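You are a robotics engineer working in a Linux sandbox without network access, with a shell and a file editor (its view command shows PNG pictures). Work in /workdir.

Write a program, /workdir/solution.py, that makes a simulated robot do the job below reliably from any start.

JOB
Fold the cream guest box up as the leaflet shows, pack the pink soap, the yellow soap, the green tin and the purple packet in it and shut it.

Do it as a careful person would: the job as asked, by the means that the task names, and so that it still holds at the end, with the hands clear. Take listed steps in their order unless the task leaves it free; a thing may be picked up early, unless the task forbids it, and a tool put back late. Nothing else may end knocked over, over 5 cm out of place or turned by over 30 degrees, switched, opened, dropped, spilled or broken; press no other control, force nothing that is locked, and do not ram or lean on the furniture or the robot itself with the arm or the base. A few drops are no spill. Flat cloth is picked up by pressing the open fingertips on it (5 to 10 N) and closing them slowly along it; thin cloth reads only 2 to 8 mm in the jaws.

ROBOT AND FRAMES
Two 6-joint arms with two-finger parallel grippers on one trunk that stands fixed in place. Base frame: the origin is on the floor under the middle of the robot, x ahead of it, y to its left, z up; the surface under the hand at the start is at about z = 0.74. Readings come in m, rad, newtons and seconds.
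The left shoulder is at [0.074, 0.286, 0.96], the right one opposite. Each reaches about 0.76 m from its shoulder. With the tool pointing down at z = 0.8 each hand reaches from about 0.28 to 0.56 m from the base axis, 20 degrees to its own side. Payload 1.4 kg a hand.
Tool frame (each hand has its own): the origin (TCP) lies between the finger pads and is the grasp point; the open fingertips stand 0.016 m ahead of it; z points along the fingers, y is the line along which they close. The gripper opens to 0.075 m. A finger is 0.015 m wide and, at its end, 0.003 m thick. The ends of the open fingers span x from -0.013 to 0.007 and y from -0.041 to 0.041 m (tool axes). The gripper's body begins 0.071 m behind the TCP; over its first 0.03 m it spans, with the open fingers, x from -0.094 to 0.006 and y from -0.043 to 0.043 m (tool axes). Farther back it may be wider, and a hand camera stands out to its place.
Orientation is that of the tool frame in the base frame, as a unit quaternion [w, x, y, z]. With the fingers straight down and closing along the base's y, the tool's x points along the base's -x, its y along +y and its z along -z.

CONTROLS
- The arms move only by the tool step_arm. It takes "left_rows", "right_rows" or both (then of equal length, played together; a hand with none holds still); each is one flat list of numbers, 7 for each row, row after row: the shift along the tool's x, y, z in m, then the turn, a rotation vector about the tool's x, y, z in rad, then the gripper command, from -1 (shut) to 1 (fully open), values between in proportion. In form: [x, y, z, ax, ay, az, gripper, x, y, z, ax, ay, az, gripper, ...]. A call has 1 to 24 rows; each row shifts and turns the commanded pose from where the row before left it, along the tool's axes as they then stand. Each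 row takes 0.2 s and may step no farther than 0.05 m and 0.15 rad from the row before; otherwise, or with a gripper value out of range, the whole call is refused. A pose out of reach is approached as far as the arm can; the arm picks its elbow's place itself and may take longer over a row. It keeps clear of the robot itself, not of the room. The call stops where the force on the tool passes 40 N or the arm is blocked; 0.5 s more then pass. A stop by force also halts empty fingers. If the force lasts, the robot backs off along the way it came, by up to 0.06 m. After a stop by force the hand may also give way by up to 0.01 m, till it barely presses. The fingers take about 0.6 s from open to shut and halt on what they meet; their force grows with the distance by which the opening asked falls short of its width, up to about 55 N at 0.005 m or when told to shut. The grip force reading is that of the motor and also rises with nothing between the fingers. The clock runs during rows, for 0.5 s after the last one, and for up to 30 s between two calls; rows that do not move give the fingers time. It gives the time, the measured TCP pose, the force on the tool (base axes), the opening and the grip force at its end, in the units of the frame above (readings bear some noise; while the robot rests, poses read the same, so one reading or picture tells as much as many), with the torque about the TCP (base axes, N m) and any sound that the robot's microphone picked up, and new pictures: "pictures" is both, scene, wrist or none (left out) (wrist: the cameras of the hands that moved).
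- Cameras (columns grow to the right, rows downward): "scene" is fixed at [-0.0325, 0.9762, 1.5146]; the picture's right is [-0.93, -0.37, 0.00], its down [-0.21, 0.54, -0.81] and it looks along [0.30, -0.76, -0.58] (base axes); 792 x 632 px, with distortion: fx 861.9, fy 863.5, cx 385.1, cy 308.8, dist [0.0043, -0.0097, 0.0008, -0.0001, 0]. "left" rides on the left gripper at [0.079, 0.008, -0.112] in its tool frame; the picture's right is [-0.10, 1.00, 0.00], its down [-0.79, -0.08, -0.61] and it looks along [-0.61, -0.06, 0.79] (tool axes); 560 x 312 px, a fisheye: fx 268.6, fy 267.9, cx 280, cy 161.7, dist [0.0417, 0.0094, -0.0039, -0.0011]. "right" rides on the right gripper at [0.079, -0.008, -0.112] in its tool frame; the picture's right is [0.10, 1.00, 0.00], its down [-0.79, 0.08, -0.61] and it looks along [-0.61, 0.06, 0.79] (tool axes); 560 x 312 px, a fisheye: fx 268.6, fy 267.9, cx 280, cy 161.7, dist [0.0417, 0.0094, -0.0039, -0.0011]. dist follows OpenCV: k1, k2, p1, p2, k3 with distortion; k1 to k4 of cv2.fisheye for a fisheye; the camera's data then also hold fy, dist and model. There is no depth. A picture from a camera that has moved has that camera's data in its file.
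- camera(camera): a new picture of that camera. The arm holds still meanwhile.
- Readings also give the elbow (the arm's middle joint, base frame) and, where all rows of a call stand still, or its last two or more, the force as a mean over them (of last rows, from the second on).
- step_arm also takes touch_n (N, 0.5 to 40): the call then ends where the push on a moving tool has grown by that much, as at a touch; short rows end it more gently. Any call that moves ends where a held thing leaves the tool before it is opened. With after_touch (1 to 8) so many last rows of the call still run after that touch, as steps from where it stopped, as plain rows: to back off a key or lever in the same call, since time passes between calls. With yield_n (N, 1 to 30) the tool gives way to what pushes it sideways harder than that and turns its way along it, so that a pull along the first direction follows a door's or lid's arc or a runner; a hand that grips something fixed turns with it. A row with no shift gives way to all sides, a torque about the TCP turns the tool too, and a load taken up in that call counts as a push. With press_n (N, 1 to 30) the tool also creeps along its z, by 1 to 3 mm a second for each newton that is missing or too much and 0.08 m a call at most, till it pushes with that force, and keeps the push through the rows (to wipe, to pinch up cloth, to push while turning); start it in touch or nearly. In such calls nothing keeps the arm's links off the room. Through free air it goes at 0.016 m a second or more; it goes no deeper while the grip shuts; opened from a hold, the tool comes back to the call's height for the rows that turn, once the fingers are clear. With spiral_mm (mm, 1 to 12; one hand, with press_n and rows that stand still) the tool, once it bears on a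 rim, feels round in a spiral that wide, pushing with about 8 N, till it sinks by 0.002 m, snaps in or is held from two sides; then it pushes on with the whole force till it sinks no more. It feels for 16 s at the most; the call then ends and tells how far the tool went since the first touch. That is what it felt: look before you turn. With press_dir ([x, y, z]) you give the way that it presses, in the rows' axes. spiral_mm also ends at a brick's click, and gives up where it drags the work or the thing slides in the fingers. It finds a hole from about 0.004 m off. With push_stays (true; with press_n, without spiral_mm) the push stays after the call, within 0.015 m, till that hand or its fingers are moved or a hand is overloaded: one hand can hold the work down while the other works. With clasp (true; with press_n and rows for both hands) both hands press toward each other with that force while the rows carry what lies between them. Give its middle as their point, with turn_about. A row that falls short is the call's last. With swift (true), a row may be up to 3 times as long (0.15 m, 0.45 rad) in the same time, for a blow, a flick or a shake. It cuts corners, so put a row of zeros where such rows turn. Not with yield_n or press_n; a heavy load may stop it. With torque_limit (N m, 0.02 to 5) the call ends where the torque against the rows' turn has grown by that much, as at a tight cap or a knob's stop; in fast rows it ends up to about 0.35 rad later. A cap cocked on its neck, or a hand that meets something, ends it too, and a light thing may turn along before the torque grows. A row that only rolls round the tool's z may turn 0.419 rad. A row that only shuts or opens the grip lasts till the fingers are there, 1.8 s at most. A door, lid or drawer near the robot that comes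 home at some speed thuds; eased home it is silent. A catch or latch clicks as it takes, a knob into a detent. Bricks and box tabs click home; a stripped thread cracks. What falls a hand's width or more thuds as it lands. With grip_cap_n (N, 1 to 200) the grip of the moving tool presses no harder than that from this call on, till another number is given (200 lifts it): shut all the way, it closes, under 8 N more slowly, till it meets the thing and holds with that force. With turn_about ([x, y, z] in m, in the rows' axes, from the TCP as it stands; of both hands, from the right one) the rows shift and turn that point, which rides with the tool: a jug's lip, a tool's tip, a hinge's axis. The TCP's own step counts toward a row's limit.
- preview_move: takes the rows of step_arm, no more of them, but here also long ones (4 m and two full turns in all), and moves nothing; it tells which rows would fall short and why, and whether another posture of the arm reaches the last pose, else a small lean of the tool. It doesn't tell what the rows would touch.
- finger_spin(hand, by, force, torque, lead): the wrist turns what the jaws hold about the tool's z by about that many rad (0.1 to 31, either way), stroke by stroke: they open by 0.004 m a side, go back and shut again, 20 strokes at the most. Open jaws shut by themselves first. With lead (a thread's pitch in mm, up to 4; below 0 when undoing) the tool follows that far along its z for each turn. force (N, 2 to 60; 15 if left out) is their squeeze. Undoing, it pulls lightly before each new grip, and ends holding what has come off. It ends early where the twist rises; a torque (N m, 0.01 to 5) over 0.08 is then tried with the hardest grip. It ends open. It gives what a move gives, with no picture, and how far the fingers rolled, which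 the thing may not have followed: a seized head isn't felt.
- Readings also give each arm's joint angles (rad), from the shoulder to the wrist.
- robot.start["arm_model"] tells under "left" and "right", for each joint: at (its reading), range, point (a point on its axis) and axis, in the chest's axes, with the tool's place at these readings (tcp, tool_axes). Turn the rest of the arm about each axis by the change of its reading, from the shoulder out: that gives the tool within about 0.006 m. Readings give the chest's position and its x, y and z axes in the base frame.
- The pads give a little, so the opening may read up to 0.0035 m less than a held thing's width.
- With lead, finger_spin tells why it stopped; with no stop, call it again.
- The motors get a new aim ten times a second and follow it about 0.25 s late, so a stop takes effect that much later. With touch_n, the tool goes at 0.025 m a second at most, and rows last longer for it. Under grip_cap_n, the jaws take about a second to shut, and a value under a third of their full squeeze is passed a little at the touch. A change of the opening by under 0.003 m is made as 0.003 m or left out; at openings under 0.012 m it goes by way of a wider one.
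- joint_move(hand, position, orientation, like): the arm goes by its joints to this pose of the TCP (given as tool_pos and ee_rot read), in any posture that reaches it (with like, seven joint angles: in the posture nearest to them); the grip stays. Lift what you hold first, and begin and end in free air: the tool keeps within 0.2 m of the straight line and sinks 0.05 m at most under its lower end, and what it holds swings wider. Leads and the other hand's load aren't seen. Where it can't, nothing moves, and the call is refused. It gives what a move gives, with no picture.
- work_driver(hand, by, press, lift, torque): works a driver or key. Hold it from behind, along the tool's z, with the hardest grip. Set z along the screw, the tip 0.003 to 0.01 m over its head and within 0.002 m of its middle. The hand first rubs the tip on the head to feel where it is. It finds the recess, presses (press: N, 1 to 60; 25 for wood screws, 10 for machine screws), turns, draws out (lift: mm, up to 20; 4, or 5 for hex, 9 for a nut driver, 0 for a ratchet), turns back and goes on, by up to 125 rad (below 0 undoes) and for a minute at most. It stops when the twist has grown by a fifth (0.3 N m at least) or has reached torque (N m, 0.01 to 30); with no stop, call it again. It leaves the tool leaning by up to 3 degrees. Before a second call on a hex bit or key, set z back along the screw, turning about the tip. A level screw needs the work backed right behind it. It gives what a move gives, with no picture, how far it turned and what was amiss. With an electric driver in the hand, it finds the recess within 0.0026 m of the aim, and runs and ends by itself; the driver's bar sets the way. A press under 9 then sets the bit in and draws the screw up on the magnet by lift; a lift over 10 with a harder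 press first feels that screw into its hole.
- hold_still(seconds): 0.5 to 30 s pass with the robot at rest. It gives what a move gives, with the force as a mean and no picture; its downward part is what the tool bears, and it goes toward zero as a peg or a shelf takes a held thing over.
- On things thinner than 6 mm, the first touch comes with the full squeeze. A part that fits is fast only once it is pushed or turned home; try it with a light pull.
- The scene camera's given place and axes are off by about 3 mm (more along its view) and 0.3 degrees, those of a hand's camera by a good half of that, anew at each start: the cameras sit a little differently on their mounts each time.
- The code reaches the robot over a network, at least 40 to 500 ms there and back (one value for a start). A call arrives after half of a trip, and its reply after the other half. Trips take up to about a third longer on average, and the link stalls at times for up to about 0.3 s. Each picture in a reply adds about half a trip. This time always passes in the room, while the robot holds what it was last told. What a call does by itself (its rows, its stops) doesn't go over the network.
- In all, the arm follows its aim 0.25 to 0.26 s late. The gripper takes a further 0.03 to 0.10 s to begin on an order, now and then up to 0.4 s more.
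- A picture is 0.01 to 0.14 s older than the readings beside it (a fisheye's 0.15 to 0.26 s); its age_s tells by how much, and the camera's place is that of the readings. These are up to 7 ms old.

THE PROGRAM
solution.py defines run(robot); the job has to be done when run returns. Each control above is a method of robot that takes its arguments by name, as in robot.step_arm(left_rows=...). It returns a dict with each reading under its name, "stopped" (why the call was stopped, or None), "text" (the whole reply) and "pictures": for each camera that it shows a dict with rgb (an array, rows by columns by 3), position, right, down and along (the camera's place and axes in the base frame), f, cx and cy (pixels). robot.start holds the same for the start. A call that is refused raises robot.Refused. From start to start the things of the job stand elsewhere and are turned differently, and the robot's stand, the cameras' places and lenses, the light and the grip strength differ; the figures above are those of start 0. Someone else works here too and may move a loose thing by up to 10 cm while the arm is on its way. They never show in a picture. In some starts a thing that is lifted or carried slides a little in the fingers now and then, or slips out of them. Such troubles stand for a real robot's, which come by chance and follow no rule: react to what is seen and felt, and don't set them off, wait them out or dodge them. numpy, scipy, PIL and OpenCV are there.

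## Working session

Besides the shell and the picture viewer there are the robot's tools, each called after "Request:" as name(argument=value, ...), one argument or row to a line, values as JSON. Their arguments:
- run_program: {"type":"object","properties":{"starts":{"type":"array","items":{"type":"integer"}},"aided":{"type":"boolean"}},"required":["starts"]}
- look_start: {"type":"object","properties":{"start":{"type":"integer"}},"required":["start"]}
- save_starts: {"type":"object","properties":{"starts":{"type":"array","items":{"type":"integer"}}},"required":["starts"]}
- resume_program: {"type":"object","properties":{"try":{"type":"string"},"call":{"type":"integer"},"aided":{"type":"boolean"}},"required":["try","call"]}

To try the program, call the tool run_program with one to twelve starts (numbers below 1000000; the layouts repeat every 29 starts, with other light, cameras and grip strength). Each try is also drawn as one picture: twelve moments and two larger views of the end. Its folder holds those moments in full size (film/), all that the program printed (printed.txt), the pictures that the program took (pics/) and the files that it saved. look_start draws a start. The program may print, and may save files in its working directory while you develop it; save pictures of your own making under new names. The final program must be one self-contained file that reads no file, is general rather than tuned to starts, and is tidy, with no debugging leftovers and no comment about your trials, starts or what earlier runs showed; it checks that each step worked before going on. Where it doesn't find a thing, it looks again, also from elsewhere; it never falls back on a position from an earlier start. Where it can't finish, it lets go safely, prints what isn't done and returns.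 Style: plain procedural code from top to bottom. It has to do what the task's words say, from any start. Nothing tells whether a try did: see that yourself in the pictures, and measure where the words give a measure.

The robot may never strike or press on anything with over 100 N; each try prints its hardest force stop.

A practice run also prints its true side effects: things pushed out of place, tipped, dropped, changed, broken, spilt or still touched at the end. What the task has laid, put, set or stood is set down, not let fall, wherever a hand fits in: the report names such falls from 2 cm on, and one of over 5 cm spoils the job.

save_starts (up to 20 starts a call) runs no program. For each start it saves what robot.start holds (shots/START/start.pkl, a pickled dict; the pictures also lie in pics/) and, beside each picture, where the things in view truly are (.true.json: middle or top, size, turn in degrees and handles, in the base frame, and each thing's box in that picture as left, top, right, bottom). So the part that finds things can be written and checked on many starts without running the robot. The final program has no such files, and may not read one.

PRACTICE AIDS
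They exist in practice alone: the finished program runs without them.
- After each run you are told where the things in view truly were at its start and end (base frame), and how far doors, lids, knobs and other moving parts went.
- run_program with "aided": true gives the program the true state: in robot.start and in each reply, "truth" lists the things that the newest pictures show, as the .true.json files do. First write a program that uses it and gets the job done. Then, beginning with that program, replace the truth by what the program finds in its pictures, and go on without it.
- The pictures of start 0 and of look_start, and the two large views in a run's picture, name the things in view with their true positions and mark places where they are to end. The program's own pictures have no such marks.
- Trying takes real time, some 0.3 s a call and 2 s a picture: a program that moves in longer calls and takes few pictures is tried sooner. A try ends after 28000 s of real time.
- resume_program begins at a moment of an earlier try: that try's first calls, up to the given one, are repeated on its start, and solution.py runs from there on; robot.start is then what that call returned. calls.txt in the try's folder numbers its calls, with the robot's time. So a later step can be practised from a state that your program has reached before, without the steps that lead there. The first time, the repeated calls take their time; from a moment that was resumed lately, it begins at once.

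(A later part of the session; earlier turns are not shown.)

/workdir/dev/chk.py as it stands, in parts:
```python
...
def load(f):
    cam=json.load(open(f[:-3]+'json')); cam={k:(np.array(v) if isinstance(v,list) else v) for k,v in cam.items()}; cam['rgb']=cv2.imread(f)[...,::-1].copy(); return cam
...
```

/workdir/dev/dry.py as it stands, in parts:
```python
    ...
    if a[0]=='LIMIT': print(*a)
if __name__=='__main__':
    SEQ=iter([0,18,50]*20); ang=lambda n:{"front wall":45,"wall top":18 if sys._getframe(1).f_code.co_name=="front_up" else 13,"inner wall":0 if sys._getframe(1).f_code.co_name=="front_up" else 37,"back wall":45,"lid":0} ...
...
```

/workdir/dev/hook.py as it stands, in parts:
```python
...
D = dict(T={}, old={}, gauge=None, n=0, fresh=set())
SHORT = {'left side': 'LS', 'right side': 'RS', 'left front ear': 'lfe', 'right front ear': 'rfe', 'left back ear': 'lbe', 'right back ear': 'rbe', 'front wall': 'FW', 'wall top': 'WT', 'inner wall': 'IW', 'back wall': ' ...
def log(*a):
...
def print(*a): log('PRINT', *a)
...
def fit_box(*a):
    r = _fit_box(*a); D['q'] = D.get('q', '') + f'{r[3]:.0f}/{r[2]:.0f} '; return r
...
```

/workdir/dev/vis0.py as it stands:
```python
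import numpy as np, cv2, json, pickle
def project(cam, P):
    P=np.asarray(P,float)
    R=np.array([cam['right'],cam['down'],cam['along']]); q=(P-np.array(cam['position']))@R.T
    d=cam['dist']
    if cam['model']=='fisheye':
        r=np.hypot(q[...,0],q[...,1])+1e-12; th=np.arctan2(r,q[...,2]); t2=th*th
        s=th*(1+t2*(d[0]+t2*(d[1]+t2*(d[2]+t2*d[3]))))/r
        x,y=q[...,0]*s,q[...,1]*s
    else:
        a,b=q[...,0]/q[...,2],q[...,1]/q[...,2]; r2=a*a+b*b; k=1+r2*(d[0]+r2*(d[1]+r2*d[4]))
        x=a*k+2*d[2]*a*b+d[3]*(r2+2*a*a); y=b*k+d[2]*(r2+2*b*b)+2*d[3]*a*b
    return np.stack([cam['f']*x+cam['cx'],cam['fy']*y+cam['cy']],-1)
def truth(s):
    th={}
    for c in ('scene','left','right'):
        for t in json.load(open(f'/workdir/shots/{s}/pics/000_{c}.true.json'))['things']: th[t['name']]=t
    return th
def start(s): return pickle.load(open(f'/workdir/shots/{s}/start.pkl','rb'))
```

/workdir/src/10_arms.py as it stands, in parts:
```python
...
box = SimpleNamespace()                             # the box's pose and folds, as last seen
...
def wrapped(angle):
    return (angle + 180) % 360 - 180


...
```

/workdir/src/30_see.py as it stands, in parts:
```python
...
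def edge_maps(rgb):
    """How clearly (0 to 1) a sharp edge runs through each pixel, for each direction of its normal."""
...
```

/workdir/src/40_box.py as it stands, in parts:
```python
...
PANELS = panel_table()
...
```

```bash
cd /workdir
cat dev/load.py dev/sl.py; ls runs/0{57,58,59,60,61,62}*/look*.pkl | wc -l; grep -h -A1 -B1 "catch_up" runs/062_start{29,39,46,48}/log.txt | grep -v slide | cut -c1-120 | head -40; grep -h "twist_ear" runs/062_start{29,39,46,48}/log.txt | grep "e=1[0-9][0-9]" | cut -c1-120
```

```text
import sys,glob,pickle,json,time,os
sys.path.insert(0,'/workdir/dev')
from vis0 import start,truth
for _f in sorted(glob.glob('/workdir/src/*.py')): exec(compile(open(_f).read(),_f,'exec'))
np.set_printoptions(precision=1,suppress=True,linewidth=200)
def draw(view,pose=None,folds=None,z=2,crop=True,mask=True):
    im=view['rgb'][...,::-1].copy()
    if mask: cv2.drawContours(im,cv2.findContours(view['hidden'].astype(np.uint8),cv2.RETR_LIST,cv2.CHAIN_APPROX_SIMPLE)[0],-1,(255,0,255),1)
    im=cv2.resize(im,None,fx=z,fy=z,interpolation=cv2.INTER_CUBIC)
    if pose is not None:
        P,T,ch=edges_in_sight(view,pose,folds); u=project(view,P); f,n,c=nearest_edges(view,P,T,2); ok=(c>.2)&(np.linalg.norm(f-u,axis=1)<1)
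        for p,o in zip(u,ok): cv2.circle(im,tuple(((p+.5)*z*4-2).astype(int)),4,(0,200,0) if o else (0,0,255),-1,cv2.LINE_AA,2)
        if crop and not view['fisheye']:
            c=(u.min(0)+u.max(0))/2*z; im=cv2.resize(cv2.getRectSubPix(im,(448*z,250*z),tuple(map(float,c))),(560*z,312*z))
    return im
def sheet(ims,cols,w,name='/workdir/v/a.jpg'):
    h=int(w*ims[0].shape[0]/ims[0].shape[1]); ims=[cv2.resize(i,(w,h),interpolation=cv2.INTER_AREA) for i in ims]; ims+=[0*ims[0]]*(-len(ims)%cols)
    cv2.imwrite(name,np.vstack([np.hstack(ims[i:i+cols]) for i in range(0,len(ims),cols)]))
class Still:
    def __init__(s,st): s.start=st; s.r=st
    def camera(s,camera): return s.r
"""show looks: python3 dev/sl.py run_start:n ..."""
exec(open('/workdir/dev/load.py').read())
ims=[]
for a in sys.argv[1:]:
    r,n=a.split(':'); d=pickle.load(open(f'/workdir/runs/{r}/look{int(n):02d}.pkl','rb'))
    ims+=[draw(dict(v,edges=edge_maps(v['rgb'])),*d['after']) for v in d['views']]
sheet(ims,3,560)
199
96 . drag l:11.4,99.9,4.6 F-1,-3,10 g0.0/42 box13,44,1 
98 . catch_up l:13.9,111.3,4.8 F-1,-4,10 g0.0/42 box16,55,2 
99 . drag l:-2.1,48.3,4.6 F-2,0,6 g0.0/42 box0,-6,2 
--
379 . twist_ear l:67.5,-41.7,18.6 F2,-4,1 g2.2/55 box10,-1,-5 rfe=136 FW=-2
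380 . catch_up l:67.8,-40.1,19.1 F1,-6,-0 g2.4/55 box10,-1,-5 RS=91 FW=-5 IW=3
381 . catch_up l:67.7,-38.9,20.2 F1,-7,-0 g2.4/55 box10,-1,-5 FW=-8 BW=2
382 . catch_up l:68.0,-37.4,21.6 F1,-8,1 g2.4/55 box10,-0,-5 FW=-10
397 . twist_ear l:49.8,-66.9,80.4 F-1,1,-1 g18.1/0 box9,1,-5 RS=86 rfe=82 FW=-1 IW=0 BW=0
--
411 . twist_ear l:49.8,44.7,21.3 F-2,5,4 g2.7/55 box-10,1,3 RS=87 rbe=131 FW=1
413 . catch_up l:50.7,43.2,26.2 F-5,7,5 g2.7/55 box-11,1,4 RS=82 FW=3
414 . catch_up l:53.1,42.0,29.7 F-10,6,5 g2.7/55 box-11,1,4 RS=79
415 . catch_up l:58.1,39.8,33.1 F-11,7,6 g2.7/55 box-8,1,3 RS=76 WT=2
430 . twist_ear l:52.9,64.6,79.7 F3,0,-1 g18.1/0 box-6,-0,2 RS=86 rbe=79 FW=-0 WT=-0
--
919 . drag r:20.4,-45.3,3.7 F1,3,8 g0.0/42 box8,-63,-0 BW=45
920 . catch_up r:21.3,-48.7,3.2 F1,3,9 g0.0/42 box9,-65,-1 
921 . catch_up r:18.6,-48.1,3.1 F2,1,8 g0.0/42 box9,-66,-2 
922 . catch_up r:18.2,-47.8,3.2 F3,-1,10 g0.0/42 box9,-66,-2 
923 . drag r:13.2,21.9,4.6 F-4,-2,10 g0.0/43 box5,3,-2 
--
76 . drag l:27.7,-20.8,3.4 F-2,2,6 g0.0/39 box25,-65,0 
78 . catch_up l:31.2,-29.8,3.4 F-2,3,6 g0.0/39 box29,-73,0 
79 . drag l:-0.1,55.4,3.3 F2,-1,7 g0.0/39 box-2,10,0 
--
246 . catch_up l:9.9,81.3,32.6 F2,-0,0 g2.6/16 box97,73,173 
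--
575 . twist_ear l:63.5,-35.1,18.1 F1,-3,1 g2.2/51  rfe=141
576 . catch_up l:64.2,-33.8,17.7 F-2,-3,1 g2.2/51  FW=-2
592 . twist_ear l:49.7,-66.4,79.7 F-2,2,0 g18.2/0 box2,-1,-1 RS=87 rfe=84 FW=-0
--
193 . catch_up l:111.6,18.7,33.5 F-1,-0,0 g2.4/19 box27,-4,16 
--
61 . drag l:-56.5,71.9,6.1 F4,-1,6 g0.0/40 box-48,18,1 
62 . catch_up l:-69.7,76.0,6.0 F5,-2,7 g0.0/41 box-60,22,1 
63 . drag l:1.2,50.6,5.4 F-3,1,9 g0.0/40 box10,-2,1 
--
395 . twist_ear l:69.8,-45.2,17.8 F0,-4,1 g2.6/52 box16,-0,-8 rfe=131 FW=-3 IW=2
396 . catch_up l:69.7,-44.0,19.4 F1,-8,1 g2.6/52 box17,-0,-9 RS=92 FW=-8 IW=3 BW=2
379 . twist_ear l:67.5,-41.7,18.6 F2,-4,1 g2.2/55 box10,-1,-5 rfe=136 FW=-2
411 . twist_ear l:49.8,44.7,21.3 F-2,5,4 g2.7/55 box-10,1,3 RS=87 rbe=131 FW=1
462 . twist_ear l:-68.2,32.8,19.5 F-2,2,2 g1.9/55  lbe=147
491 . twist_ear l:-66.1,-33.9,18.8 F-0,-0,-0 g1.9/55  lfe=146
486 . twist_ear l:-68.2,34.1,17.8 F0,0,-2 g1.9/51 box1,-3,-0 lbe=146
518 . twist_ear l:-66.0,-31.3,18.4 F0,0,-1 g1.9/51 box-0,-3,-0 lfe=147
575 . twist_ear l:63.5,-35.1,18.1 F1,-3,1 g2.2/51  rfe=141
609 . twist_ear l:65.3,35.4,18.7 F1,0,2 g2.2/51  rbe=141
453 . twist_ear l:-68.1,33.6,20.0 F1,-1,1 g1.9/51  lbe=146 FW=-2
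516 . twist_ear l:-65.0,-33.3,19.7 F-0,-0,0 g2.1/51  lfe=146
564 . twist_ear l:66.8,-33.4,18.9 F1,-1,0 g2.2/51  rfe=147
594 . twist_ear l:68.9,32.8,19.6 F2,-1,1 g1.9/51 box2,-0,0 rbe=147
395 . twist_ear l:69.8,-45.2,17.8 F0,-4,1 g2.6/52 box16,-0,-8 rfe=131 FW=-3 IW=2
429 . twist_ear l:43.5,46.7,20.9 F-3,5,3 g2.6/52 box-13,-1,7 RS=84 rbe=127
461 . twist_ear l:48.6,42.5,16.6 F-1,1,2 g2.3/52 box-11,2,5 RS=83 rbe=138
515 . twist_ear l:-68.4,33.9,19.4 F2,-0,1 g2.0/51  lbe=147
544 . twist_ear l:-66.8,-32.2,19.0 F1,-1,-0 g2.0/52  lfe=147ls: cannot access 'runs/058*/look*.pkl': No such file or directory
ls: cannot access 'runs/059*/look*.pkl': No such file or directory
ls: cannot access 'runs/060*/look*.pkl': No such file or directory
ls: cannot access 'runs/061*/look*.pkl': No such file or directory
```

```bash
cd /workdir
cat > dev/ev.py <<'E'
"""replay saved looks: python3 dev/ev.py 'glob' [part nparts]"""
exec(open('/workdir/dev/load.py').read())
SH={'left side':'LS','right side':'RS','left front ear':'lfe','right front ear':'rfe','left back ear':'lbe','right back ear':'rbe','front wall':'FW','wall top':'WT','inner wall':'IW','back wall':'BW','lid':'LID','left lid wing':'lw','right lid wing':'rw','lid flap':'fl'}
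def case(f):
    d=pickle.load(open(f,'rb')); d['T']={k:d['known'].get(k,0.) for k in PANELS} if 'known' in d else {k:d['true'][1].get(k,d['before'][1][k]) for k in PANELS}
    d['views']=[dict(v,edges=edge_maps(v['rgb'])) for v in d['views']]
    d['tag']=f.split('/')[-2]+':'+str(int(f.split('look')[1][:-4])); return d
if __name__=='__main__':
    fs=sorted(sum((glob.glob(f'/workdir/runs/{g}/look*.pkl') for g in sys.argv[1].split(',')),[]))
    if len(sys.argv)>2: fs=fs[int(sys.argv[2])::int(sys.argv[3])]
    E=[]
    for f in fs:
        d=case(f); T=d['T']
        if not d['loose'] or 'front wall' in d['loose']: continue
        box.pose=d['before'][0]; box.folds={k:(v if k in d['loose'] or abs(v-T[k])<11 else T[k]) for k,v in d['before'][1].items()}
        if np.linalg.norm((box.pose-d['true'][0])[:2])>20: box.pose=d['true'][0]+[8,-8,3]
        p,fo,n,m=fit_box(d['views'],d['loose'],24,3,12)
        e=max(abs(fo[k]-T[k]) for k in d['loose']); ep=np.r_[(p-d['true'][0])[:2],wrapped(p[2]-d['true'][0][2])]; E.append(e)
        if e>5 or abs(ep).max()>5: print(d['tag'],ep,f'{m:.0f}/{n:.0f}',*[f'{SH[k]}={fo[k]:.0f}({T[k]:.0f})' for k in d['loose']])
    print(len(E),np.percentile(E,[50,75,90]))
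E
export OMP_NUM_THREADS=1 OPENBLAS_NUM_THREADS=1; time (python3 dev/ev.py '062*' 0 2 > /tmp/a & python3 dev/ev.py '062*' 1 2 > /tmp/b; wait); sort /tmp/a /tmp/b; python3 dev/sl.py 062_start46:21 062_start39:25 062_start48:26 062_start39:19
```

```text
062_start31:10 [-0.5 -0.7 -1.2] 239/311 LS=84(62)
062_start31:19 [-1.7 -0.6 -0.3] 331/435 rfe=-8(-8) rbe=-2(-9)
062_start39:17 [0.1 3.  0.1] 583/794 lbe=92(87)
062_start46:21 [-0.4  1.2  0.5] 448/749 lbe=0(86)
062_start46:22 [-0.8  1.7 -0.2] 434/619 lbe=-2(86)
60 [1.3 2.3 3.5]
61 [1.2 2.4 3.8]
real	2m5.739s
user	4m0.518s
sys	0m2.905s
```

View /workdir/v/a.jpg

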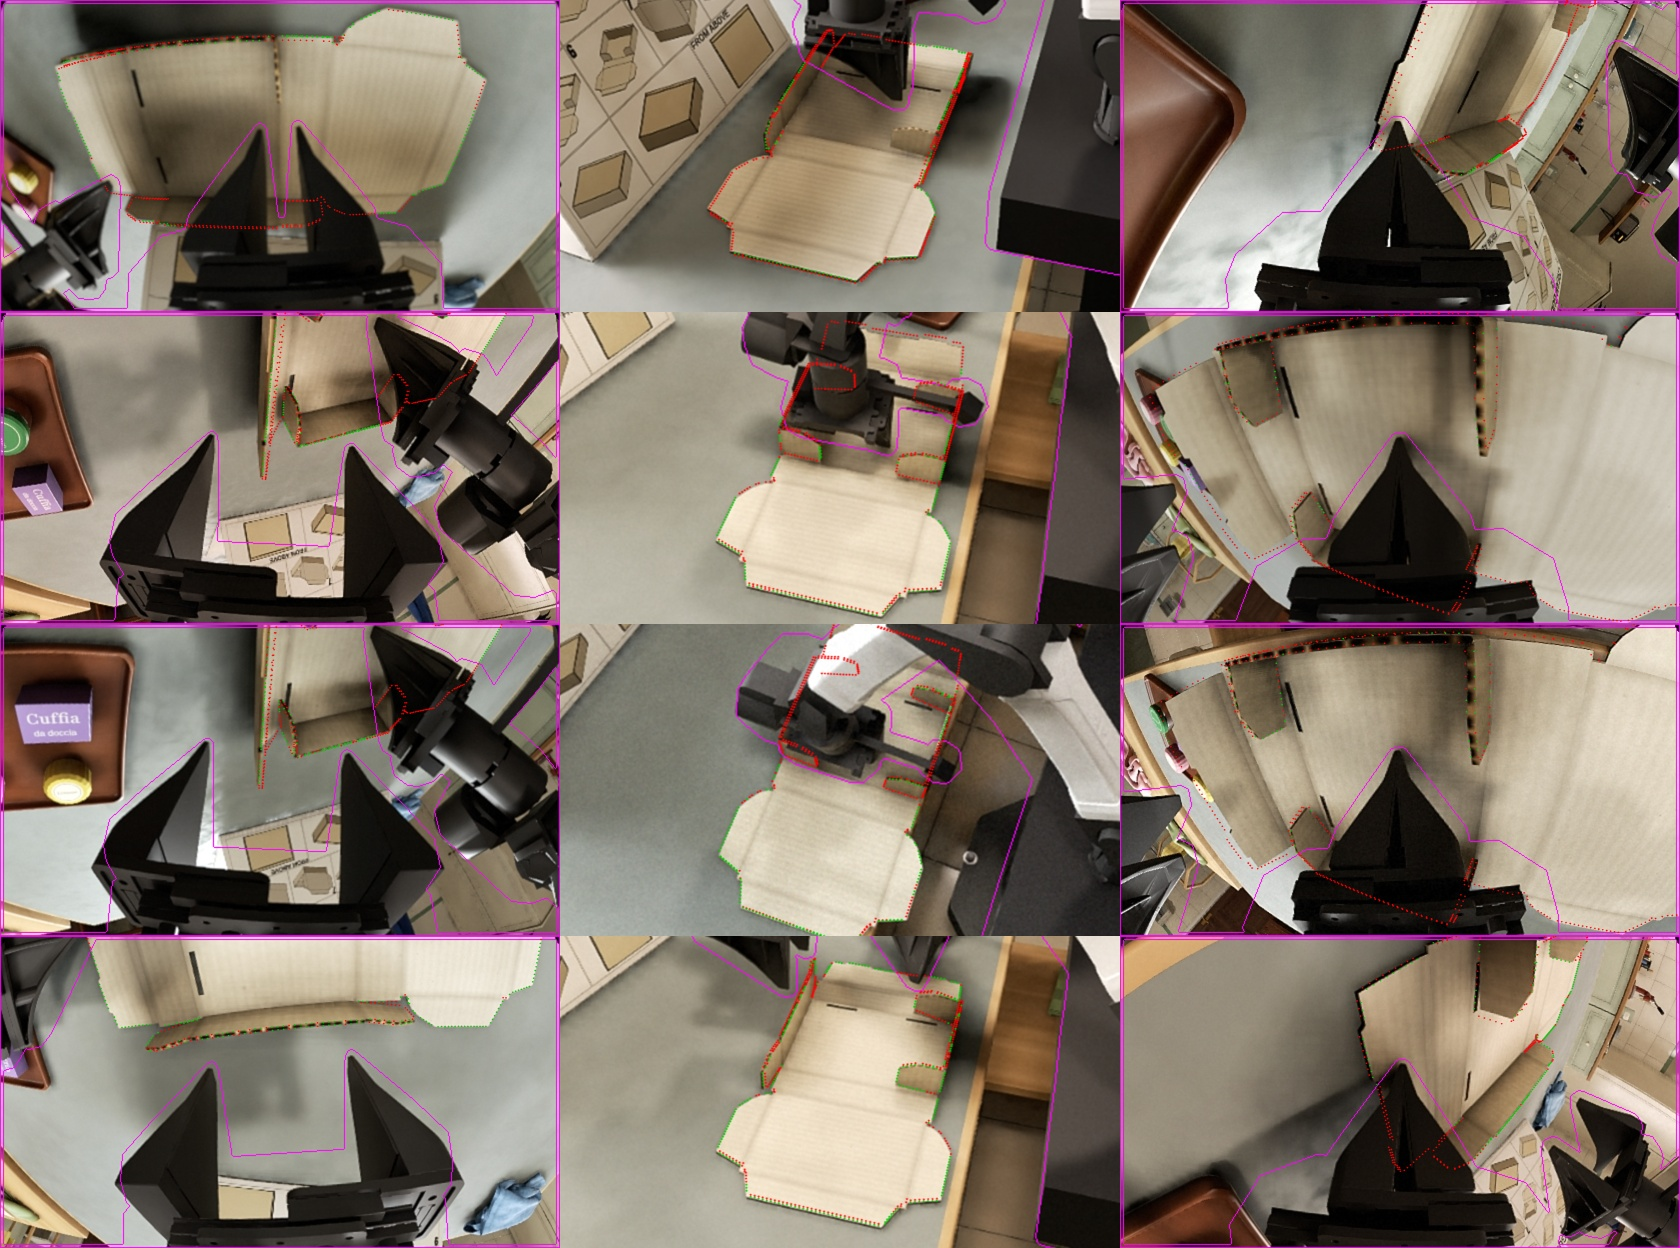

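```bash
cd /workdir; cat src/50_cal.py; cat dev/ed.py; grep -n "look(\|look_from(\|fit_box\|refine_box\|turned(" src/*.py | cut -c1-150
```

```text
# ---------------------------------------------------------------------------------- calibration

MIDDLE = np.array([0, 52.0, 0])     # of the flat blank
ASIDE = {'left': (290, 430, 180), 'right': (300, -260, 180)}
# Heading, lean, direction of the lean and distance from the blank.
CALIBRATION_POSES = {
    'left': [(0, 0, 0, 150), (-90, 20, 180, 120), (0, 30, 90, 110), (90, 20, 0, 120), (105, 0, 0, 80),
             (80, 25, 180, 90), (45, 25, -90, 100), (-45, 0, 0, 70), (-90, 25, 0, 90), (-110, 10, 90, 130)],
    'right': [(0, 25, -100, 140), (-30, 40, -110, 110), (80, 30, -90, 130), (130, 25, -130, 110), (150, 30, -100, 100),
              (90, 45, -120, 90), (60, 10, -120, 100), (15, 45, -85, 80), (0, 20, 180, 90), (-45, 25, -140, 120)]}


def travel_over(hand, p, R, gap=75):
    """Travel to a waypoint that is given in the robot's frame."""
    arms[hand].finger = 0
    rise(hand, min(p[2], 75))
    travel(hand, into_box(p, box.pose), rot_z(-box.pose[2]) @ R, gap)


def step_aside(hand):
    travel_over(hand, ASIDE[hand], attitude(0))


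def match_blank(view):
    """Pair points on the flat blank's rim with pixels, though the camera's pose is some degrees off."""
    points, tangents, _ = edges_in_sight(view, box.pose, box.folds)
    wide = widened(view, 5)
    shifts = np.array([(u, v) for u in range(-48, 49, 3) for v in range(-48, 49, 3)])
    best, best_reward = view, -np.inf
    for roll in np.radians(np.arange(-8, 9, 2)):
        pixels, _, layer, _ = edge_pixels(turned(view, [0, 0, roll]), points[::2], tangents[::2])
        index = pixel_index(view, pixels + shifts[:, None])
        reward = (wide['reward'][(layer, *index)] * ~view['hidden'][index]).sum(1)
        if reward.max() > best_reward:
            u, v = shifts[reward.argmax()] / view['focal']
            best, best_reward = turned(turned(view, [0, 0, roll]), [v, -u, 0]), reward.max()

    def moved(x):
        return dict(turned(best, x[3:]), p=best['p'] + x[:3])

    def misfit(x):
        return ((project(moved(x), points) - pixels) * normals).sum(1)

    x = np.zeros(6)
    for reach in (10, 8, 6, 4, 3, 2.5, 2, 2):
        pixels, normals, clear = nearest_edges(moved(x), points, tangents, reach)
        x = robust_fit(misfit, clear, x, np.zeros(6), np.array([15, 15, 15, 0.1, 0.1, 0.1]), 0.3 * reach)
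    good = (abs(misfit(x)) < 1.3) & (clear > 0.1)
    if good.sum() < max(60, 0.55 * (edge_pixels(moved(x), points, tangents)[3] > 0).sum()):
        return None
    camera = {key: value for key, value in moved(x).items() if key not in ('rgb', 'edges', 'hidden')}
    return dict(camera, points=points[good], pixels=pixels[good], normals=normals[good], clear=clear[good])


def fit_arm(hand, sightings):
    """Find the arm's errors from its sightings of the blank, and use them from now on."""
    def misfit(errors):
        return np.concatenate([((project({**s, **hand_camera(hand, s['q'], errors)}, s['points']) - s['pixels'])
                                * s['normals']).sum(1) for s in sightings])

    arm = arms[hand]
    spread = np.array([0.02, 0.015, 0.015, 0.06, 0.05, 0.05, 15, 15, 5, 0.02, 0.02] + [1.5] * 3 + [0.003] * 3)
    weights = 0.1 * np.concatenate([s['clear'] for s in sightings])
    for tolerance in (50, 3, 1):
        arm.errors = robust_fit(misfit, weights, arm.errors, np.zeros(17), spread, tolerance)
    arm.chain = corrected_chain(arm.nominal, arm.errors)
    return np.median(abs(misfit(arm.errors)))


def find_blank():
    """Search the whole table for the flat blank, with the scene camera or else with the left hand's."""
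    for camera, hand_y in (('scene', None), ('scene', 430), ('left', 180), ('left', 60), ('left', 320)):
        if hand_y:
            step_aside('right')
            travel_over('left', (340, hand_y, 240), attitude(0, 12, 180))
        view = take_view(camera)
        box.pose = np.array([450.0, 140, 0])
        box.pose = fit_box([view], {}, 220, 10, 180)[0]
        if match_blank(view):
            return
    raise RuntimeError('the flat box was not found')


def calibrate(count):
    """Show the blank to each hand from count poses, and so learn where the hands and cameras truly are."""
    for _ in range(3):
        x, y, _ = from_box(MIDDLE, box.pose)
        good = True
        for hand, spot in (('right', (min(x, 430), min(y - 100, 110), 0)), ('left', (min(x, 440), y, 0))):
            step_aside(OTHER[hand])
            sightings, misfit = [], np.inf
            for heading, lean, toward, distance in CALIBRATION_POSES[hand][:count]:
                R = attitude(heading, lean, toward)
                p = spot - distance * R[:, 2]
                if can_hold(hand, p, R, np.zeros(3)):
                    travel_over(hand, p, R)
                    sighting = match_blank(take_view(hand))
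                    if sighting:
                        sightings.append(sighting)
                        misfit = fit_arm(hand, sightings)
            good = good and len(sightings) >= count / 2 and misfit < 0.6
        before = box.pose
        if good:
            look('left', {})
        if good and np.linalg.norm(box.pose - before) < 3:
            sighting = match_blank(take_view('scene'))
            if sighting:
                room.scene_camera = dict(p=sighting['p'], R=sighting['R'])
            return
        for hand in HANDS:
            arms[hand].errors, arms[hand].chain = np.zeros(17), arms[hand].nominal
        find_blank()
    raise RuntimeError('the hands could not be calibrated on the flat box')
def sub(f,*pairs):
    f='/workdir/'+f; s=open(f).read()
    for a,b in pairs:
        assert s.count(a)==1,(f,a,s.count(a)); s=s.replace(a,b)
    open(f,'w').write(s)
def redef(f,name,text):
    import re
    f='/workdir/'+f; s=open(f).read(); i=s.index('\ndef '+name+'(')+1; m=re.compile(r'\n\n\n(?=\S)|\n*\Z').search(s,i)
    open(f,'w').write(s[:i]+text.strip('\n')+s[m.start():] if text else s[:i-3]+s[m.start():])
src/30_see.py:33:def turned(view, vector):
src/40_box.py:166:def refine_box(views, pose, folds, spreads, reaches, without=()):
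src/40_box.py:171:                [turned(view, [*slip, 0]) for view, slip in zip(views, slips)])
src/40_box.py:194:def fit_box(views, loose, reach, step, yaw_reach):
src/40_box.py:200:    pose = refine_box(views, pose, folds, {}, (4, 2.5), waiting)[0]
src/40_box.py:206:    return refine_box(views, pose, folds, spreads, (3, 2, 2))
src/40_box.py:209:def look(hand, loose):
src/40_box.py:213:        pose, folds, in_sight, found = fit_box(views, loose, 24, 3, 12)
src/40_box.py:215:            wider = fit_box(views, loose, 160, 8, 60)
src/40_box.py:226:def look_from(hand, p, R, loose):
src/40_box.py:230:    look(hand, loose)
src/50_cal.py:33:        pixels, _, layer, _ = edge_pixels(turned(view, [0, 0, roll]), points[::2], tangents[::2])
src/50_cal.py:38:            best, best_reward = turned(turned(view, [0, 0, roll]), [v, -u, 0]), reward.max()
src/50_cal.py:41:        return dict(turned(best, x[3:]), p=best['p'] + x[:3])
src/50_cal.py:80:        box.pose = fit_box([view], {}, 220, 10, 180)[0]
src/50_cal.py:106:            look('left', {})
src/60_flaps.py:57:    look_from('left', beside(flap, 15, 80), leaning(flap, 0), {flap.name: span})
src/60_flaps.py:72:        in_sight, found = refine_box([take_view(hand)], box.pose, box.folds, {}, (5, 3, 2))[2:]
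src/65_place.py:149:        look('left', {SIDE[sign] + ' side': (22, 110)})
src/65_place.py:171:        look('left', {})
src/70_fold.py:54:        look('left', {name: (-40, 130)})
src/70_fold.py:74:        look_from('left', (86.5 * sign, 0, 90), attitude(0), {ear_name(sign, end): (-50, 30) for end in SIDE})
src/70_fold.py:177:        look_from('right', (0, -115, 95), from_front(25), FRONT_FOLDS)
src/70_fold.py:237:    look_from('left', (0, 130, 90), attitude(45), {})
src/70_fold.py:248:        look('left', {'back wall': (-2, 80), 'lid': (-10, 40)})
src/80_pack.py:129:        look('right', {})
src/80_pack.py:153:    look_from('right', (0, -20, 90), packing_attitude(90), {})
src/85_shut.py:55:    look('right', {'back wall': (70, 96), 'lid': (40, 90), 'lid flap': (20, 90)})
src/85_shut.py:74:        look_from('left', (0, 110, 150), attitude(0, 20, 90), LID_FOLDS)
```

```bash
cd /workdir; cat src/80_pack.py src/85_shut.py; awk '$1>=626' runs/062_start29/log.txt | grep -v "pinch_up\|scoop\|turn_up" | cut -c1-130
```

```text
# ---------------------------------------------------------------------------------- packing

# Colours are in L*a*b*. Each thing has its own spot in the box, with room for the fingers beside it.
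THINGS = {'pink soap': SimpleNamespace(colour=(76, 16, 5), size=(43, 43), spot=(-43, 33)),
          'yellow soap': SimpleNamespace(colour=(76, -2, 42), size=(43, 43), spot=(-25, -19)),
          'green tin': SimpleNamespace(colour=(66, -27, 21), size=(42, 42), spot=(15, 33)),
          'purple packet': SimpleNamespace(colour=(68, 15, -13), size=(50, 34), spot=(44, -17))}
BACKGROUND = {'tray': (37, 18, 22), 'sheen on the tray': (60, 14, 18), 'card': (83, 1, 13),
              'shaded card': (52, 4, 22), 'table': (65, 0, 3), 'wood': (75, 9, 31), 'white': (98, 0, 3),
              'black': (10, 3, 2), 'side of the packet': (15, 12, -8)}
THING_TOP = 25
GRIP_HEIGHT = 10        # of the fingertips, which are then 5 above the foot of a thing on the tray
FINE_CELLS = np.stack(np.meshgrid(np.arange(160, 700, 2), np.arange(-440, 360, 2), [THING_TOP], indexing='ij'), -1)[:, :, 0]


def likeness(view, name):
    """How surely (0 to 1) each pixel has the colour of this thing."""
    lab = cv2.cvtColor(cv2.GaussianBlur(view['rgb'].astype(np.float32) / 255, (0, 0), 0.8), cv2.COLOR_RGB2Lab)
    colours = np.float32([thing.colour for thing in THINGS.values()] + list(BACKGROUND.values()))
    distance = (((lab[:, :, None] - colours) * np.float32([0.3, 1, 1])) ** 2).sum(-1)
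    weights = np.exp((distance.min(-1, keepdims=True) - distance) / 80)
    return weights[..., list(THINGS).index(name)] / weights.sum(-1) * ~view['hidden']


def template(size, yaw):
    """A thing seen from above: its own colour along its rim, round a label, and other colours outside."""
    x, y = np.einsum('ji,jkl->ikl', rot_z(yaw)[:2, :2], np.mgrid[-42:43:2, -42:43:2])
    outside = np.hypot(x, y) - size[0] / 2 if size[0] == size[1] else np.maximum(abs(x) - size[0] / 2, abs(y) - size[1] / 2)
    rim, around = np.clip(2 - abs(outside + 3.5) / 2, 0, 1), np.clip(2.5 - abs(outside - 6) / 2, 0, 1)
    return rim / rim.sum() - around / around.sum()


def find_in_view(view, name):
    """Where a thing lies in the robot's frame and how it is turned, or None."""
    size = THINGS[name].size
    plan = cv2.remap(likeness(view, name), project(view, FINE_CELLS).astype(np.float32), None, cv2.INTER_LINEAR)
    yaws = range(0, 1 if size[0] == size[1] else 180, 5)
    scores = np.array([cv2.filter2D(plan, -1, template(size, yaw)) for yaw in yaws])
    turn, *cell = np.unravel_index(scores.argmax(), scores.shape)
    if scores.max() < 0.28:
        return None
    near = np.linalg.norm(FINE_CELLS - FINE_CELLS[tuple(cell)], axis=-1) < 12
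    weights = np.maximum(scores[turn][near] - 0.85 * scores.max(), 0)
    return weights @ FINE_CELLS[near] / weights.sum(), yaws[turn]


def view_from_above(place):
    """A picture from the right hand, with its camera about over a place in the robot's frame."""
    away = (place - arms['right'].chain['points'][0]) * [1, 1, 0]
    bearing = np.degrees(np.arctan2(away[1], away[0]))
    for beyond in range(30, -200, -15):
        p = place * [1, 1, 0] + beyond * unit(away) + [0, 0, 125]
        if can_hold('right', p, attitude(bearing), np.zeros(3)):
            travel_over('right', p, attitude(bearing))
            break
    return take_view('right')


def find_thing(name):
    """Look for a thing where it was last seen, then all over the table, and measure it from above."""
    def views():
        if name in room.things:
            yield view_from_above(room.things[name])
        yield take_view('scene')
        for x, y in ((420, -170), box.pose[:2], (330, -280), (540, -280), (540, -50), (320, -60), (400, 200)):
            yield view_from_above(np.array([x, y, 0]))

    for view in views():
        found = find_in_view(view, name)
        if found and not (view['fisheye'] and unit(view['p'] - found[0])[2] > 0.95):
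            found = find_in_view(view_from_above(found[0]), name)
        if found:
            room.things[name] = found[0]
            return found
    raise RuntimeError(f'the {name} was not found')


def in_box(place):
    x, y, _ = into_box(place, box.pose)
    return abs(x) < 80 and abs(y) < 58


def packing_attitude(heading):
    """The right hand reaches into the box only if it leans, so it picks things up with the same lean."""
    return attitude(heading, 25, heading + 180)


def choose_grip(name, place, yaw):
    """The heading with which to take a thing, and the thing's width between the fingers."""
    length, width = THINGS[name].size
    grips = [(wrapped(yaw + turn), length if turn % 180 else width) for turn in range(0, 360, 10 if length == width else 90)]
    wanted = box.pose[2] + (90 if in_box(place) else 60)
    for heading, across in sorted(grips, key=lambda grip: abs(wrapped(grip[0] - wanted))):
        if all(can_hold('right', np.r_[place[:2], z], packing_attitude(heading), np.zeros(3)) for z in (GRIP_HEIGHT, 70)):
            return heading, across
    raise RuntimeError(f'the {name} is out of reach')


def check_held(name):
    if not 16 < read_gap('right') < 58:
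        raise InterruptedError(f'the {name} is not between the fingers')


def pick_up(name, place, yaw):
    heading, width = choose_grip(name, place, yaw)
    travel_over('right', np.r_[place[:2], 65], packing_attitude(heading), width + (12 if in_box(place) else 22))
    again = find_in_view(take_view('right'), name)
    if again and np.linalg.norm(again[0] - place) > 16:
        raise InterruptedError(f'the {name} has been moved')
    x, y, _ = into_box(place, box.pose)
    move('right', to((x, y, THING_TOP + 10)), WAIT, speed=15)
    catch_up('right', 2)
    move('right', to(np.r_[aimed_tip('right')[0][:2], GRIP_HEIGHT]), WAIT, speed=5, touch_n=14)
    arms['right'].squeeze = True
    move('right', to(gap=width), *[WAIT] * 6, grip_cap_n=7)
    check_held(name)


def put_in_box(name):
    """Carry the held thing just clear of the front wall and set it down on its spot."""
    x, y = THINGS[name].spot
    for height in (54, 66):
        move('right', to(np.r_[aimed_tip('right')[0][:2], height]), speed=15)
        move('right', to((x, y, height), packing_attitude(90)), WAIT, speed=22, turn=6)
        check_held(name)
        before = box.pose
        look('right', {})
        if np.linalg.norm(box.pose - before) < 8:
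            break
    move('right', to((x, y, height), packing_attitude(90)), to((x, y, 36)), WAIT, speed=12)
    catch_up('right', 1.5)
    check_held(name)
    move('right', to(np.r_[aimed_tip('right')[0][:2], CARD + 4]), WAIT, WAIT, speed=7)
    check_held(name)
    arms['right'].squeeze = False
    move('right', to(gap=read_gap('right') + 10), WAIT, WAIT, WAIT, grip_cap_n=200)
    move('right', to((x, y - 8, 60)), speed=12)
    room.things[name] = from_box((x, y, THING_TOP), box.pose)


def pack(name, place, yaw):
    pick_up(name, place, yaw)
    put_in_box(name)


def draw_box_nearer():
    """The right hand, which still pins the base, pulls the box to where it reaches all of the inside."""
    travel_over('left', room.work_place + [0, 210, 200], attitude(-75, 25, 105))
    goal = np.array([np.clip(room.near_edge + 92, min(room.work_place[0], 370), room.work_place[0]), room.work_place[1] - 70, 0])
    drag('right', goal)
    look_from('right', (0, -20, 90), packing_attitude(90), {})


def pack_things():
    draw_box_nearer()
    for name in THINGS:
        for _ in range(6):
            if carefully('right', pack, name, *find_thing(name)) and in_box(find_thing(name)[0]):
                break
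        else:
            if not in_box(find_thing(name)[0]):
                raise RuntimeError(f'the {name} could not be packed')


# ---------------------------------------------------------------------------------- shutting

LID_FOLDS = {'back wall': (30, 96), 'lid': (-4, 106), 'lid flap': (20, 116)}
TUCK_TOTAL = 156    # of back wall and lid: the flap's edge then hangs just over the front wall


def pushing_lid(wall, total, force, extra=NO_PUSH):
    """The left fingertip on the lid's back, or the finger against its top edge while it leans back."""
    p = on_lid(wall, total, 65, -HALF)
    p[1] = max(p[1], on_lid(wall, total, 124.5)[1]) + 1
    return to(p, attitude(0, min(25, 27 - 0.6 * (total - TUCK_TOTAL)), 90), 74, lid_push(total, force) + extra)


def lower_lid():
    """Push the lid over from behind, while the right hand backs the box up at its front wall."""
    def pushed(total):
        share = min(1, (total - start) / 45)
        force = 1 * share if total - lid < 90 else 2.6
        return pushing_lid(min(90, total - lid - 4 * share), total, force, (0, 0, -0.3 * force))

    lid, start = box.folds['lid'], min(lid_total(), 130)
    arms['right'].finger = 0
    rise('right', 75)
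    travel('right', (0, -95, 60), from_front(38), 0)
    move('right', to((0, -78, 32)), WAIT, to((0, -69, 32)), WAIT, speed=10)
    arms['left'].finger = -LID_FLAP.outer_finger
    first = pushed(start)
    top = on_lid(start - lid, start, 150)[2] + 20
    rise('left', top)
    travel('left', (0, first['p'][1] + 35, top), first['R'], 74)
    move('left', to(first['p'] + [0, 25, 0]), WAIT, first)
    way = [pushed(total) for total in np.linspace(start, 137, 11)[1:]]
    backing = [to(push=-point['push'] * [0, 1, 0]) for point in way]
    move_together({'left': way + [WAIT], 'right': backing + [WAIT]}, speed=10)
    move_together({'left': [pushing_lid(min(90, 133 - lid), 137, 2, (0, 0.6, -1.5))],
                   'right': [to(push=NO_PUSH), to((0, -125, 50))]})
    move('left', pushing_lid(90, TUCK_TOTAL, 2.6), WAIT, speed=8)
    box.folds.update({'back wall': 88.0, 'lid': TUCK_TOTAL - 88.0})


def tuck_flap():
    """Bend the springy flap in with the right fingertips, lower it behind the front wall and press the lid home."""
    def bending(total, fold, force, off=0):
        p = on_lid(90, total, 123.1) + np.r_[0, 22 * cos_sin(total + fold) + (HALF + off) * cos_sin(total + fold - 90)]
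        return to(p + [0, -2, -0.6], from_front(17, 8), 0, (0, force, 0))

    def together(total, fold, share):
        move_together({'left': [pushing_lid(90, total, 2.6, share * np.array([0, -3, -0.6])), WAIT],
                       'right': [bending(total, fold, 6 * share), WAIT]}, speed=5)

    lower_lid()
    travel('right', (0, -115, 85), from_front(25, 8), 75)
    look('right', {'back wall': (70, 96), 'lid': (40, 90), 'lid flap': (20, 90)})
    total, fold = lid_total(), box.folds['lid flap']
    move('right', bending(total, fold, 0, 30), bending(total, fold, 0, 8), WAIT)
    move('right', bending(total, fold, 0), WAIT, speed=4)
    for share in (0.3, 0.6, 1):
        together(TUCK_TOTAL, fold + (110 - fold) * share, share)
    for total in (163, 168, 172):
        together(total, 270 - total, 1)
    move_together({'left': [pushing_lid(90, 175, 2.6, (0, 0, -2)), WAIT],
                   'right': [to(aimed_tip('right')[0] + [0, 0, 4], push=NO_PUSH), to((0, -90, 60))]})
    move('left', pushing_lid(90, 181, 2.6, (0, 0, -3)), WAIT, WAIT, WAIT, speed=5)
    move('left', to(push=NO_PUSH), to(aimed_tip('left')[0] + [0, 5, 70]))
    box.folds.update({'back wall': 88.0, 'lid': 92.0, 'lid flap': 88.0})


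def shut_lid():
    for _ in range(4):
        if not carefully('right', tuck_flap):
            let_go('left')
        look_from('left', (0, 110, 150), attitude(0, 20, 90), LID_FOLDS)
        if lid_total() > 175:
            return
    raise RuntimeError('the lid does not stay shut')
626 MARK fold_lid call 370
629 LOOK28 367,142,-3 e1.8,-0.1,-0.4 578/818  FW=102(89) WT=81(90) IW=100(89)
634 . pin r:10.8,23.3,13.1 F-0,-0,1 g0.0/42  
637 . pin r:13.9,19.7,2.8 F-0,-1,21 g0.0/42  
639 LOOK29 367,143,-3 e1.9,-0.3,-0.2 368/528  FW=100(89) WT=82(90) IW=101(89) lw=2(0)
657 LOOK30 367,142,-3 e1.9,0.4,-0.2 400/536  FW=98(89) WT=82(90) IW=101(88) lw=23(19)
657    !! ["left hand OOR: row 4 (row 4: the arm would meet the robot's body; short by 0.004 m and 0.052 rad)"]
674 LOOK31 368,143,-4 e1.9,-0.3,0.4 380/532  FW=97(89) WT=83(91) IW=101(88) lw=56(56)
678 LOOK32 368,143,-4 e2.1,-0.6,0.4 354/527  lfe=95(90) FW=97(89) WT=83(91) IW=101(88) lw=57(56)
687 . grip_upri l:-84.6,176.7,17.0 F-1,-1,-1 g2.4/26 box2,-1,-1 lw=90
690 . overbend l:-75.2,177.0,14.7 F-2,-0,3 g2.4/26 box2,-1,-1 BW=-0 LID=0 lw=126
693 . overbend l:-73.7,177.3,10.4 F-3,0,6 g22.7/2 box2,-1,-1 lw=134
706 . overbend l:-93.1,176.5,60.8 F1,1,-2 g22.4/0 box2,-1,-1 lw=79
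708 LOOK33 368,143,-4 e2.0,-0.9,-0.5 390/557  lfe=97(90) FW=97(89) WT=83(91) IW=101(88) lw=84(79)
713 LOOK34 368,143,-4 e1.4,-0.5,-0.4 493/704  lfe=97(90) FW=97(89) WT=84(91) IW=100(88) rw=1(0)
731 LOOK35 368,145,-4 e1.9,-2.4,-0.7 483/728  lfe=99(90) FW=98(89) WT=82(91) IW=99(88) rw=18(19)
747 LOOK36 368,144,-4 e1.7,-0.3,0.4 504/742  lfe=100(90) FW=100(89) WT=83(91) IW=99(88) rw=53(55)
752 LOOK37 368,144,-4 e1.7,-0.2,0.4 508/746  lfe=100(90) FW=100(89) WT=84(91) IW=99(88) rw=53(55)
762 . grip_upri l:84.9,177.1,16.5 F3,-0,-1 g2.4/30  rw=90
764 . overbend l:76.3,177.6,14.8 F4,1,1 g2.4/30  rw=126
768 . overbend l:77.7,178.1,11.1 F2,0,7 g23.0/2  rw=119
780 . overbend l:94.4,178.1,60.5 F3,1,-2 g22.7/0  LID=0 rw=71
782 LOOK38 368,144,-4 e1.9,-0.4,-0.3 475/744  lfe=99(90) FW=101(89) WT=85(91) IW=99(88) rw=67(71)
790 . grip_upri l:83.5,177.8,18.6 F2,-0,0 g1.9/55  rw=90
792 . overbend l:74.1,178.0,17.3 F0,-0,4 g1.9/55  rw=126
795 . overbend l:66.2,177.4,5.5 F2,0,5 g22.4/1  rw=172
808 . overbend l:92.4,178.4,60.4 F-3,-1,0 g25.1/0  rw=103
810 LOOK39 370,144,-4 e-0.6,-0.9,-0.6 526/782  lfe=100(90) FW=101(89) WT=84(91) IW=98(88) rw=103(103)
816 LOOK40 370,145,-4 e-0.1,-1.4,-0.4 475/772  lfe=99(90) rfe=81(90) FW=102(89) WT=84(91) IW=98(88) fl=-2(0)
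834 LOOK41 370,143,-4 e-0.4,0.1,-0.5 475/791  lfe=100(90) rfe=81(90) FW=102(89) WT=83(91) IW=97(88) fl=15(19)
851 LOOK42 370,145,-4 e-0.5,-1.6,-0.5 446/789 446/789  lfe=102(90) rfe=81(90) FW=101(89) WT=83(91) IW=97(88) fl=54(54)
870 . lift_lid l:81.4,178.1,13.9 F0,-1,0 g2.2/56  IW=88 rw=90
872 . lift_lid l:81.2,112.9,94.7 F-1,3,-5 g2.7/16  rbe=86 IW=90 BW=56
874 . lift_lid l:79.7,135.0,105.4 F-3,2,-0 g20.0/0  rbe=79 BW=18 LID=8
875 LOOK43 367,144,-4 e2.3,-0.7,-0.2 551/899  lfe=104(90) FW=101(89) WT=83(89) IW=97(90) BW=16(18) LID=11(8)
887 . raise_bac l:29.6,241.0,45.3 F-1,1,-0 g0.0/42 box2,-1,-0 
892 . raise_bac l:30.4,26.0,135.5 F-1,2,1 g0.0/42 box2,-1,-0 lbe=89 rbe=89 BW=89 LID=27
894 . raise_bac l:29.1,24.3,127.8 F-1,1,1 g0.0/42 box2,-1,-0 BW=91
906 . raise_bac l:30.7,186.3,177.9 F-1,0,-0 g0.0/42 box2,-1,-0 lbe=88 rbe=85 BW=48 LID=12
907 LOOK44 369,142,-4 e1.0,0.8,-0.0 418/628  lfe=102(90) lbe=94(88) FW=99(89) IW=98(90) BW=46(48) LID=14(12)
907 MARK pack_things call 526
919 . drag r:20.4,-45.3,3.7 F1,3,8 g0.0/42 box8,-63,-0 BW=45
920 . catch_up r:21.3,-48.7,3.2 F1,3,9 g0.0/42 box9,-65,-1 
921 . catch_up r:18.6,-48.1,3.1 F2,1,8 g0.0/42 box9,-66,-2 
922 . catch_up r:18.2,-47.8,3.2 F3,-1,10 g0.0/42 box9,-66,-2 
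923 . drag r:13.2,21.9,4.6 F-4,-2,10 g0.0/43 box5,3,-2 
924 . unpin r:14.8,27.0,11.5 F-1,-1,7 g13.8/0 box5,2,-2 LID=10
928 . unpin r:9.1,22.4,17.6 F1,1,-2 g15.9/0 box4,2,-2 
935 LOOK45 370,77,-5 e1.1,-1.9,-0.8 326/643 325/645  lfe=98(90) FW=99(89) IW=98(89)
935 FIND1 pink -30,-290 e-2,2,16 yaw0(-114) tilt0
948 FIND2 pink -32,-292 e-1,4,16 yaw0(-114) tilt0
950 FIND3 pink -29,-289 e-4,1,16 yaw0(-114) tilt0
952 . pick_up r:-32.0,-291.0,34.3 F1,0,1 g64.5/0  
954 . pick_up r:-33.0,-292.9,9.9 F0,0,0 g64.5/0  
957 . pick_up r:-33.8,-293.2,8.7 F0,-0,-1 g42.4/7  
958 . put_in_bo r:-31.8,-291.2,55.2 F1,1,-1 g42.4/7  
962 . put_in_bo r:-43.3,32.8,52.5 F2,4,-0 g42.4/7  
962 LOOK46 370,75,-6 e1.6,-0.1,-0.5 284/537 288/537  lfe=100(90) FW=101(89) IW=98(89) LID=16(10)
972 . put_in_bo r:-44.0,32.0,35.4 F-2,-2,0 g42.4/7  
974 . put_in_bo r:-44.2,32.4,6.8 F0,-1,3 g42.4/7  
976 . put_in_bo r:-44.0,32.7,6.4 F1,0,-0 g52.4/0  
977 . put_in_bo r:-42.5,25.5,60.9 F2,3,-1 g52.4/0  
981 FIND4 pink -44,34 e-0,4,14 yaw0(-80) tilt0
983 FIND5 pink -45,34 e1,4,14 yaw0(-80) tilt0
983 FIND6 yell None 
987 FIND7 yell None 
990 FIND8 yell None 
993 FIND9 yell None 
995 FIND10 yell None 
998 FIND11 yell None 
1000 FIND12 yell None 
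1002 FIND13 yell None 
1002 PRINT not done: packing it, shutting it (the yellow soap was not found)
1010 END cpu 153 
```

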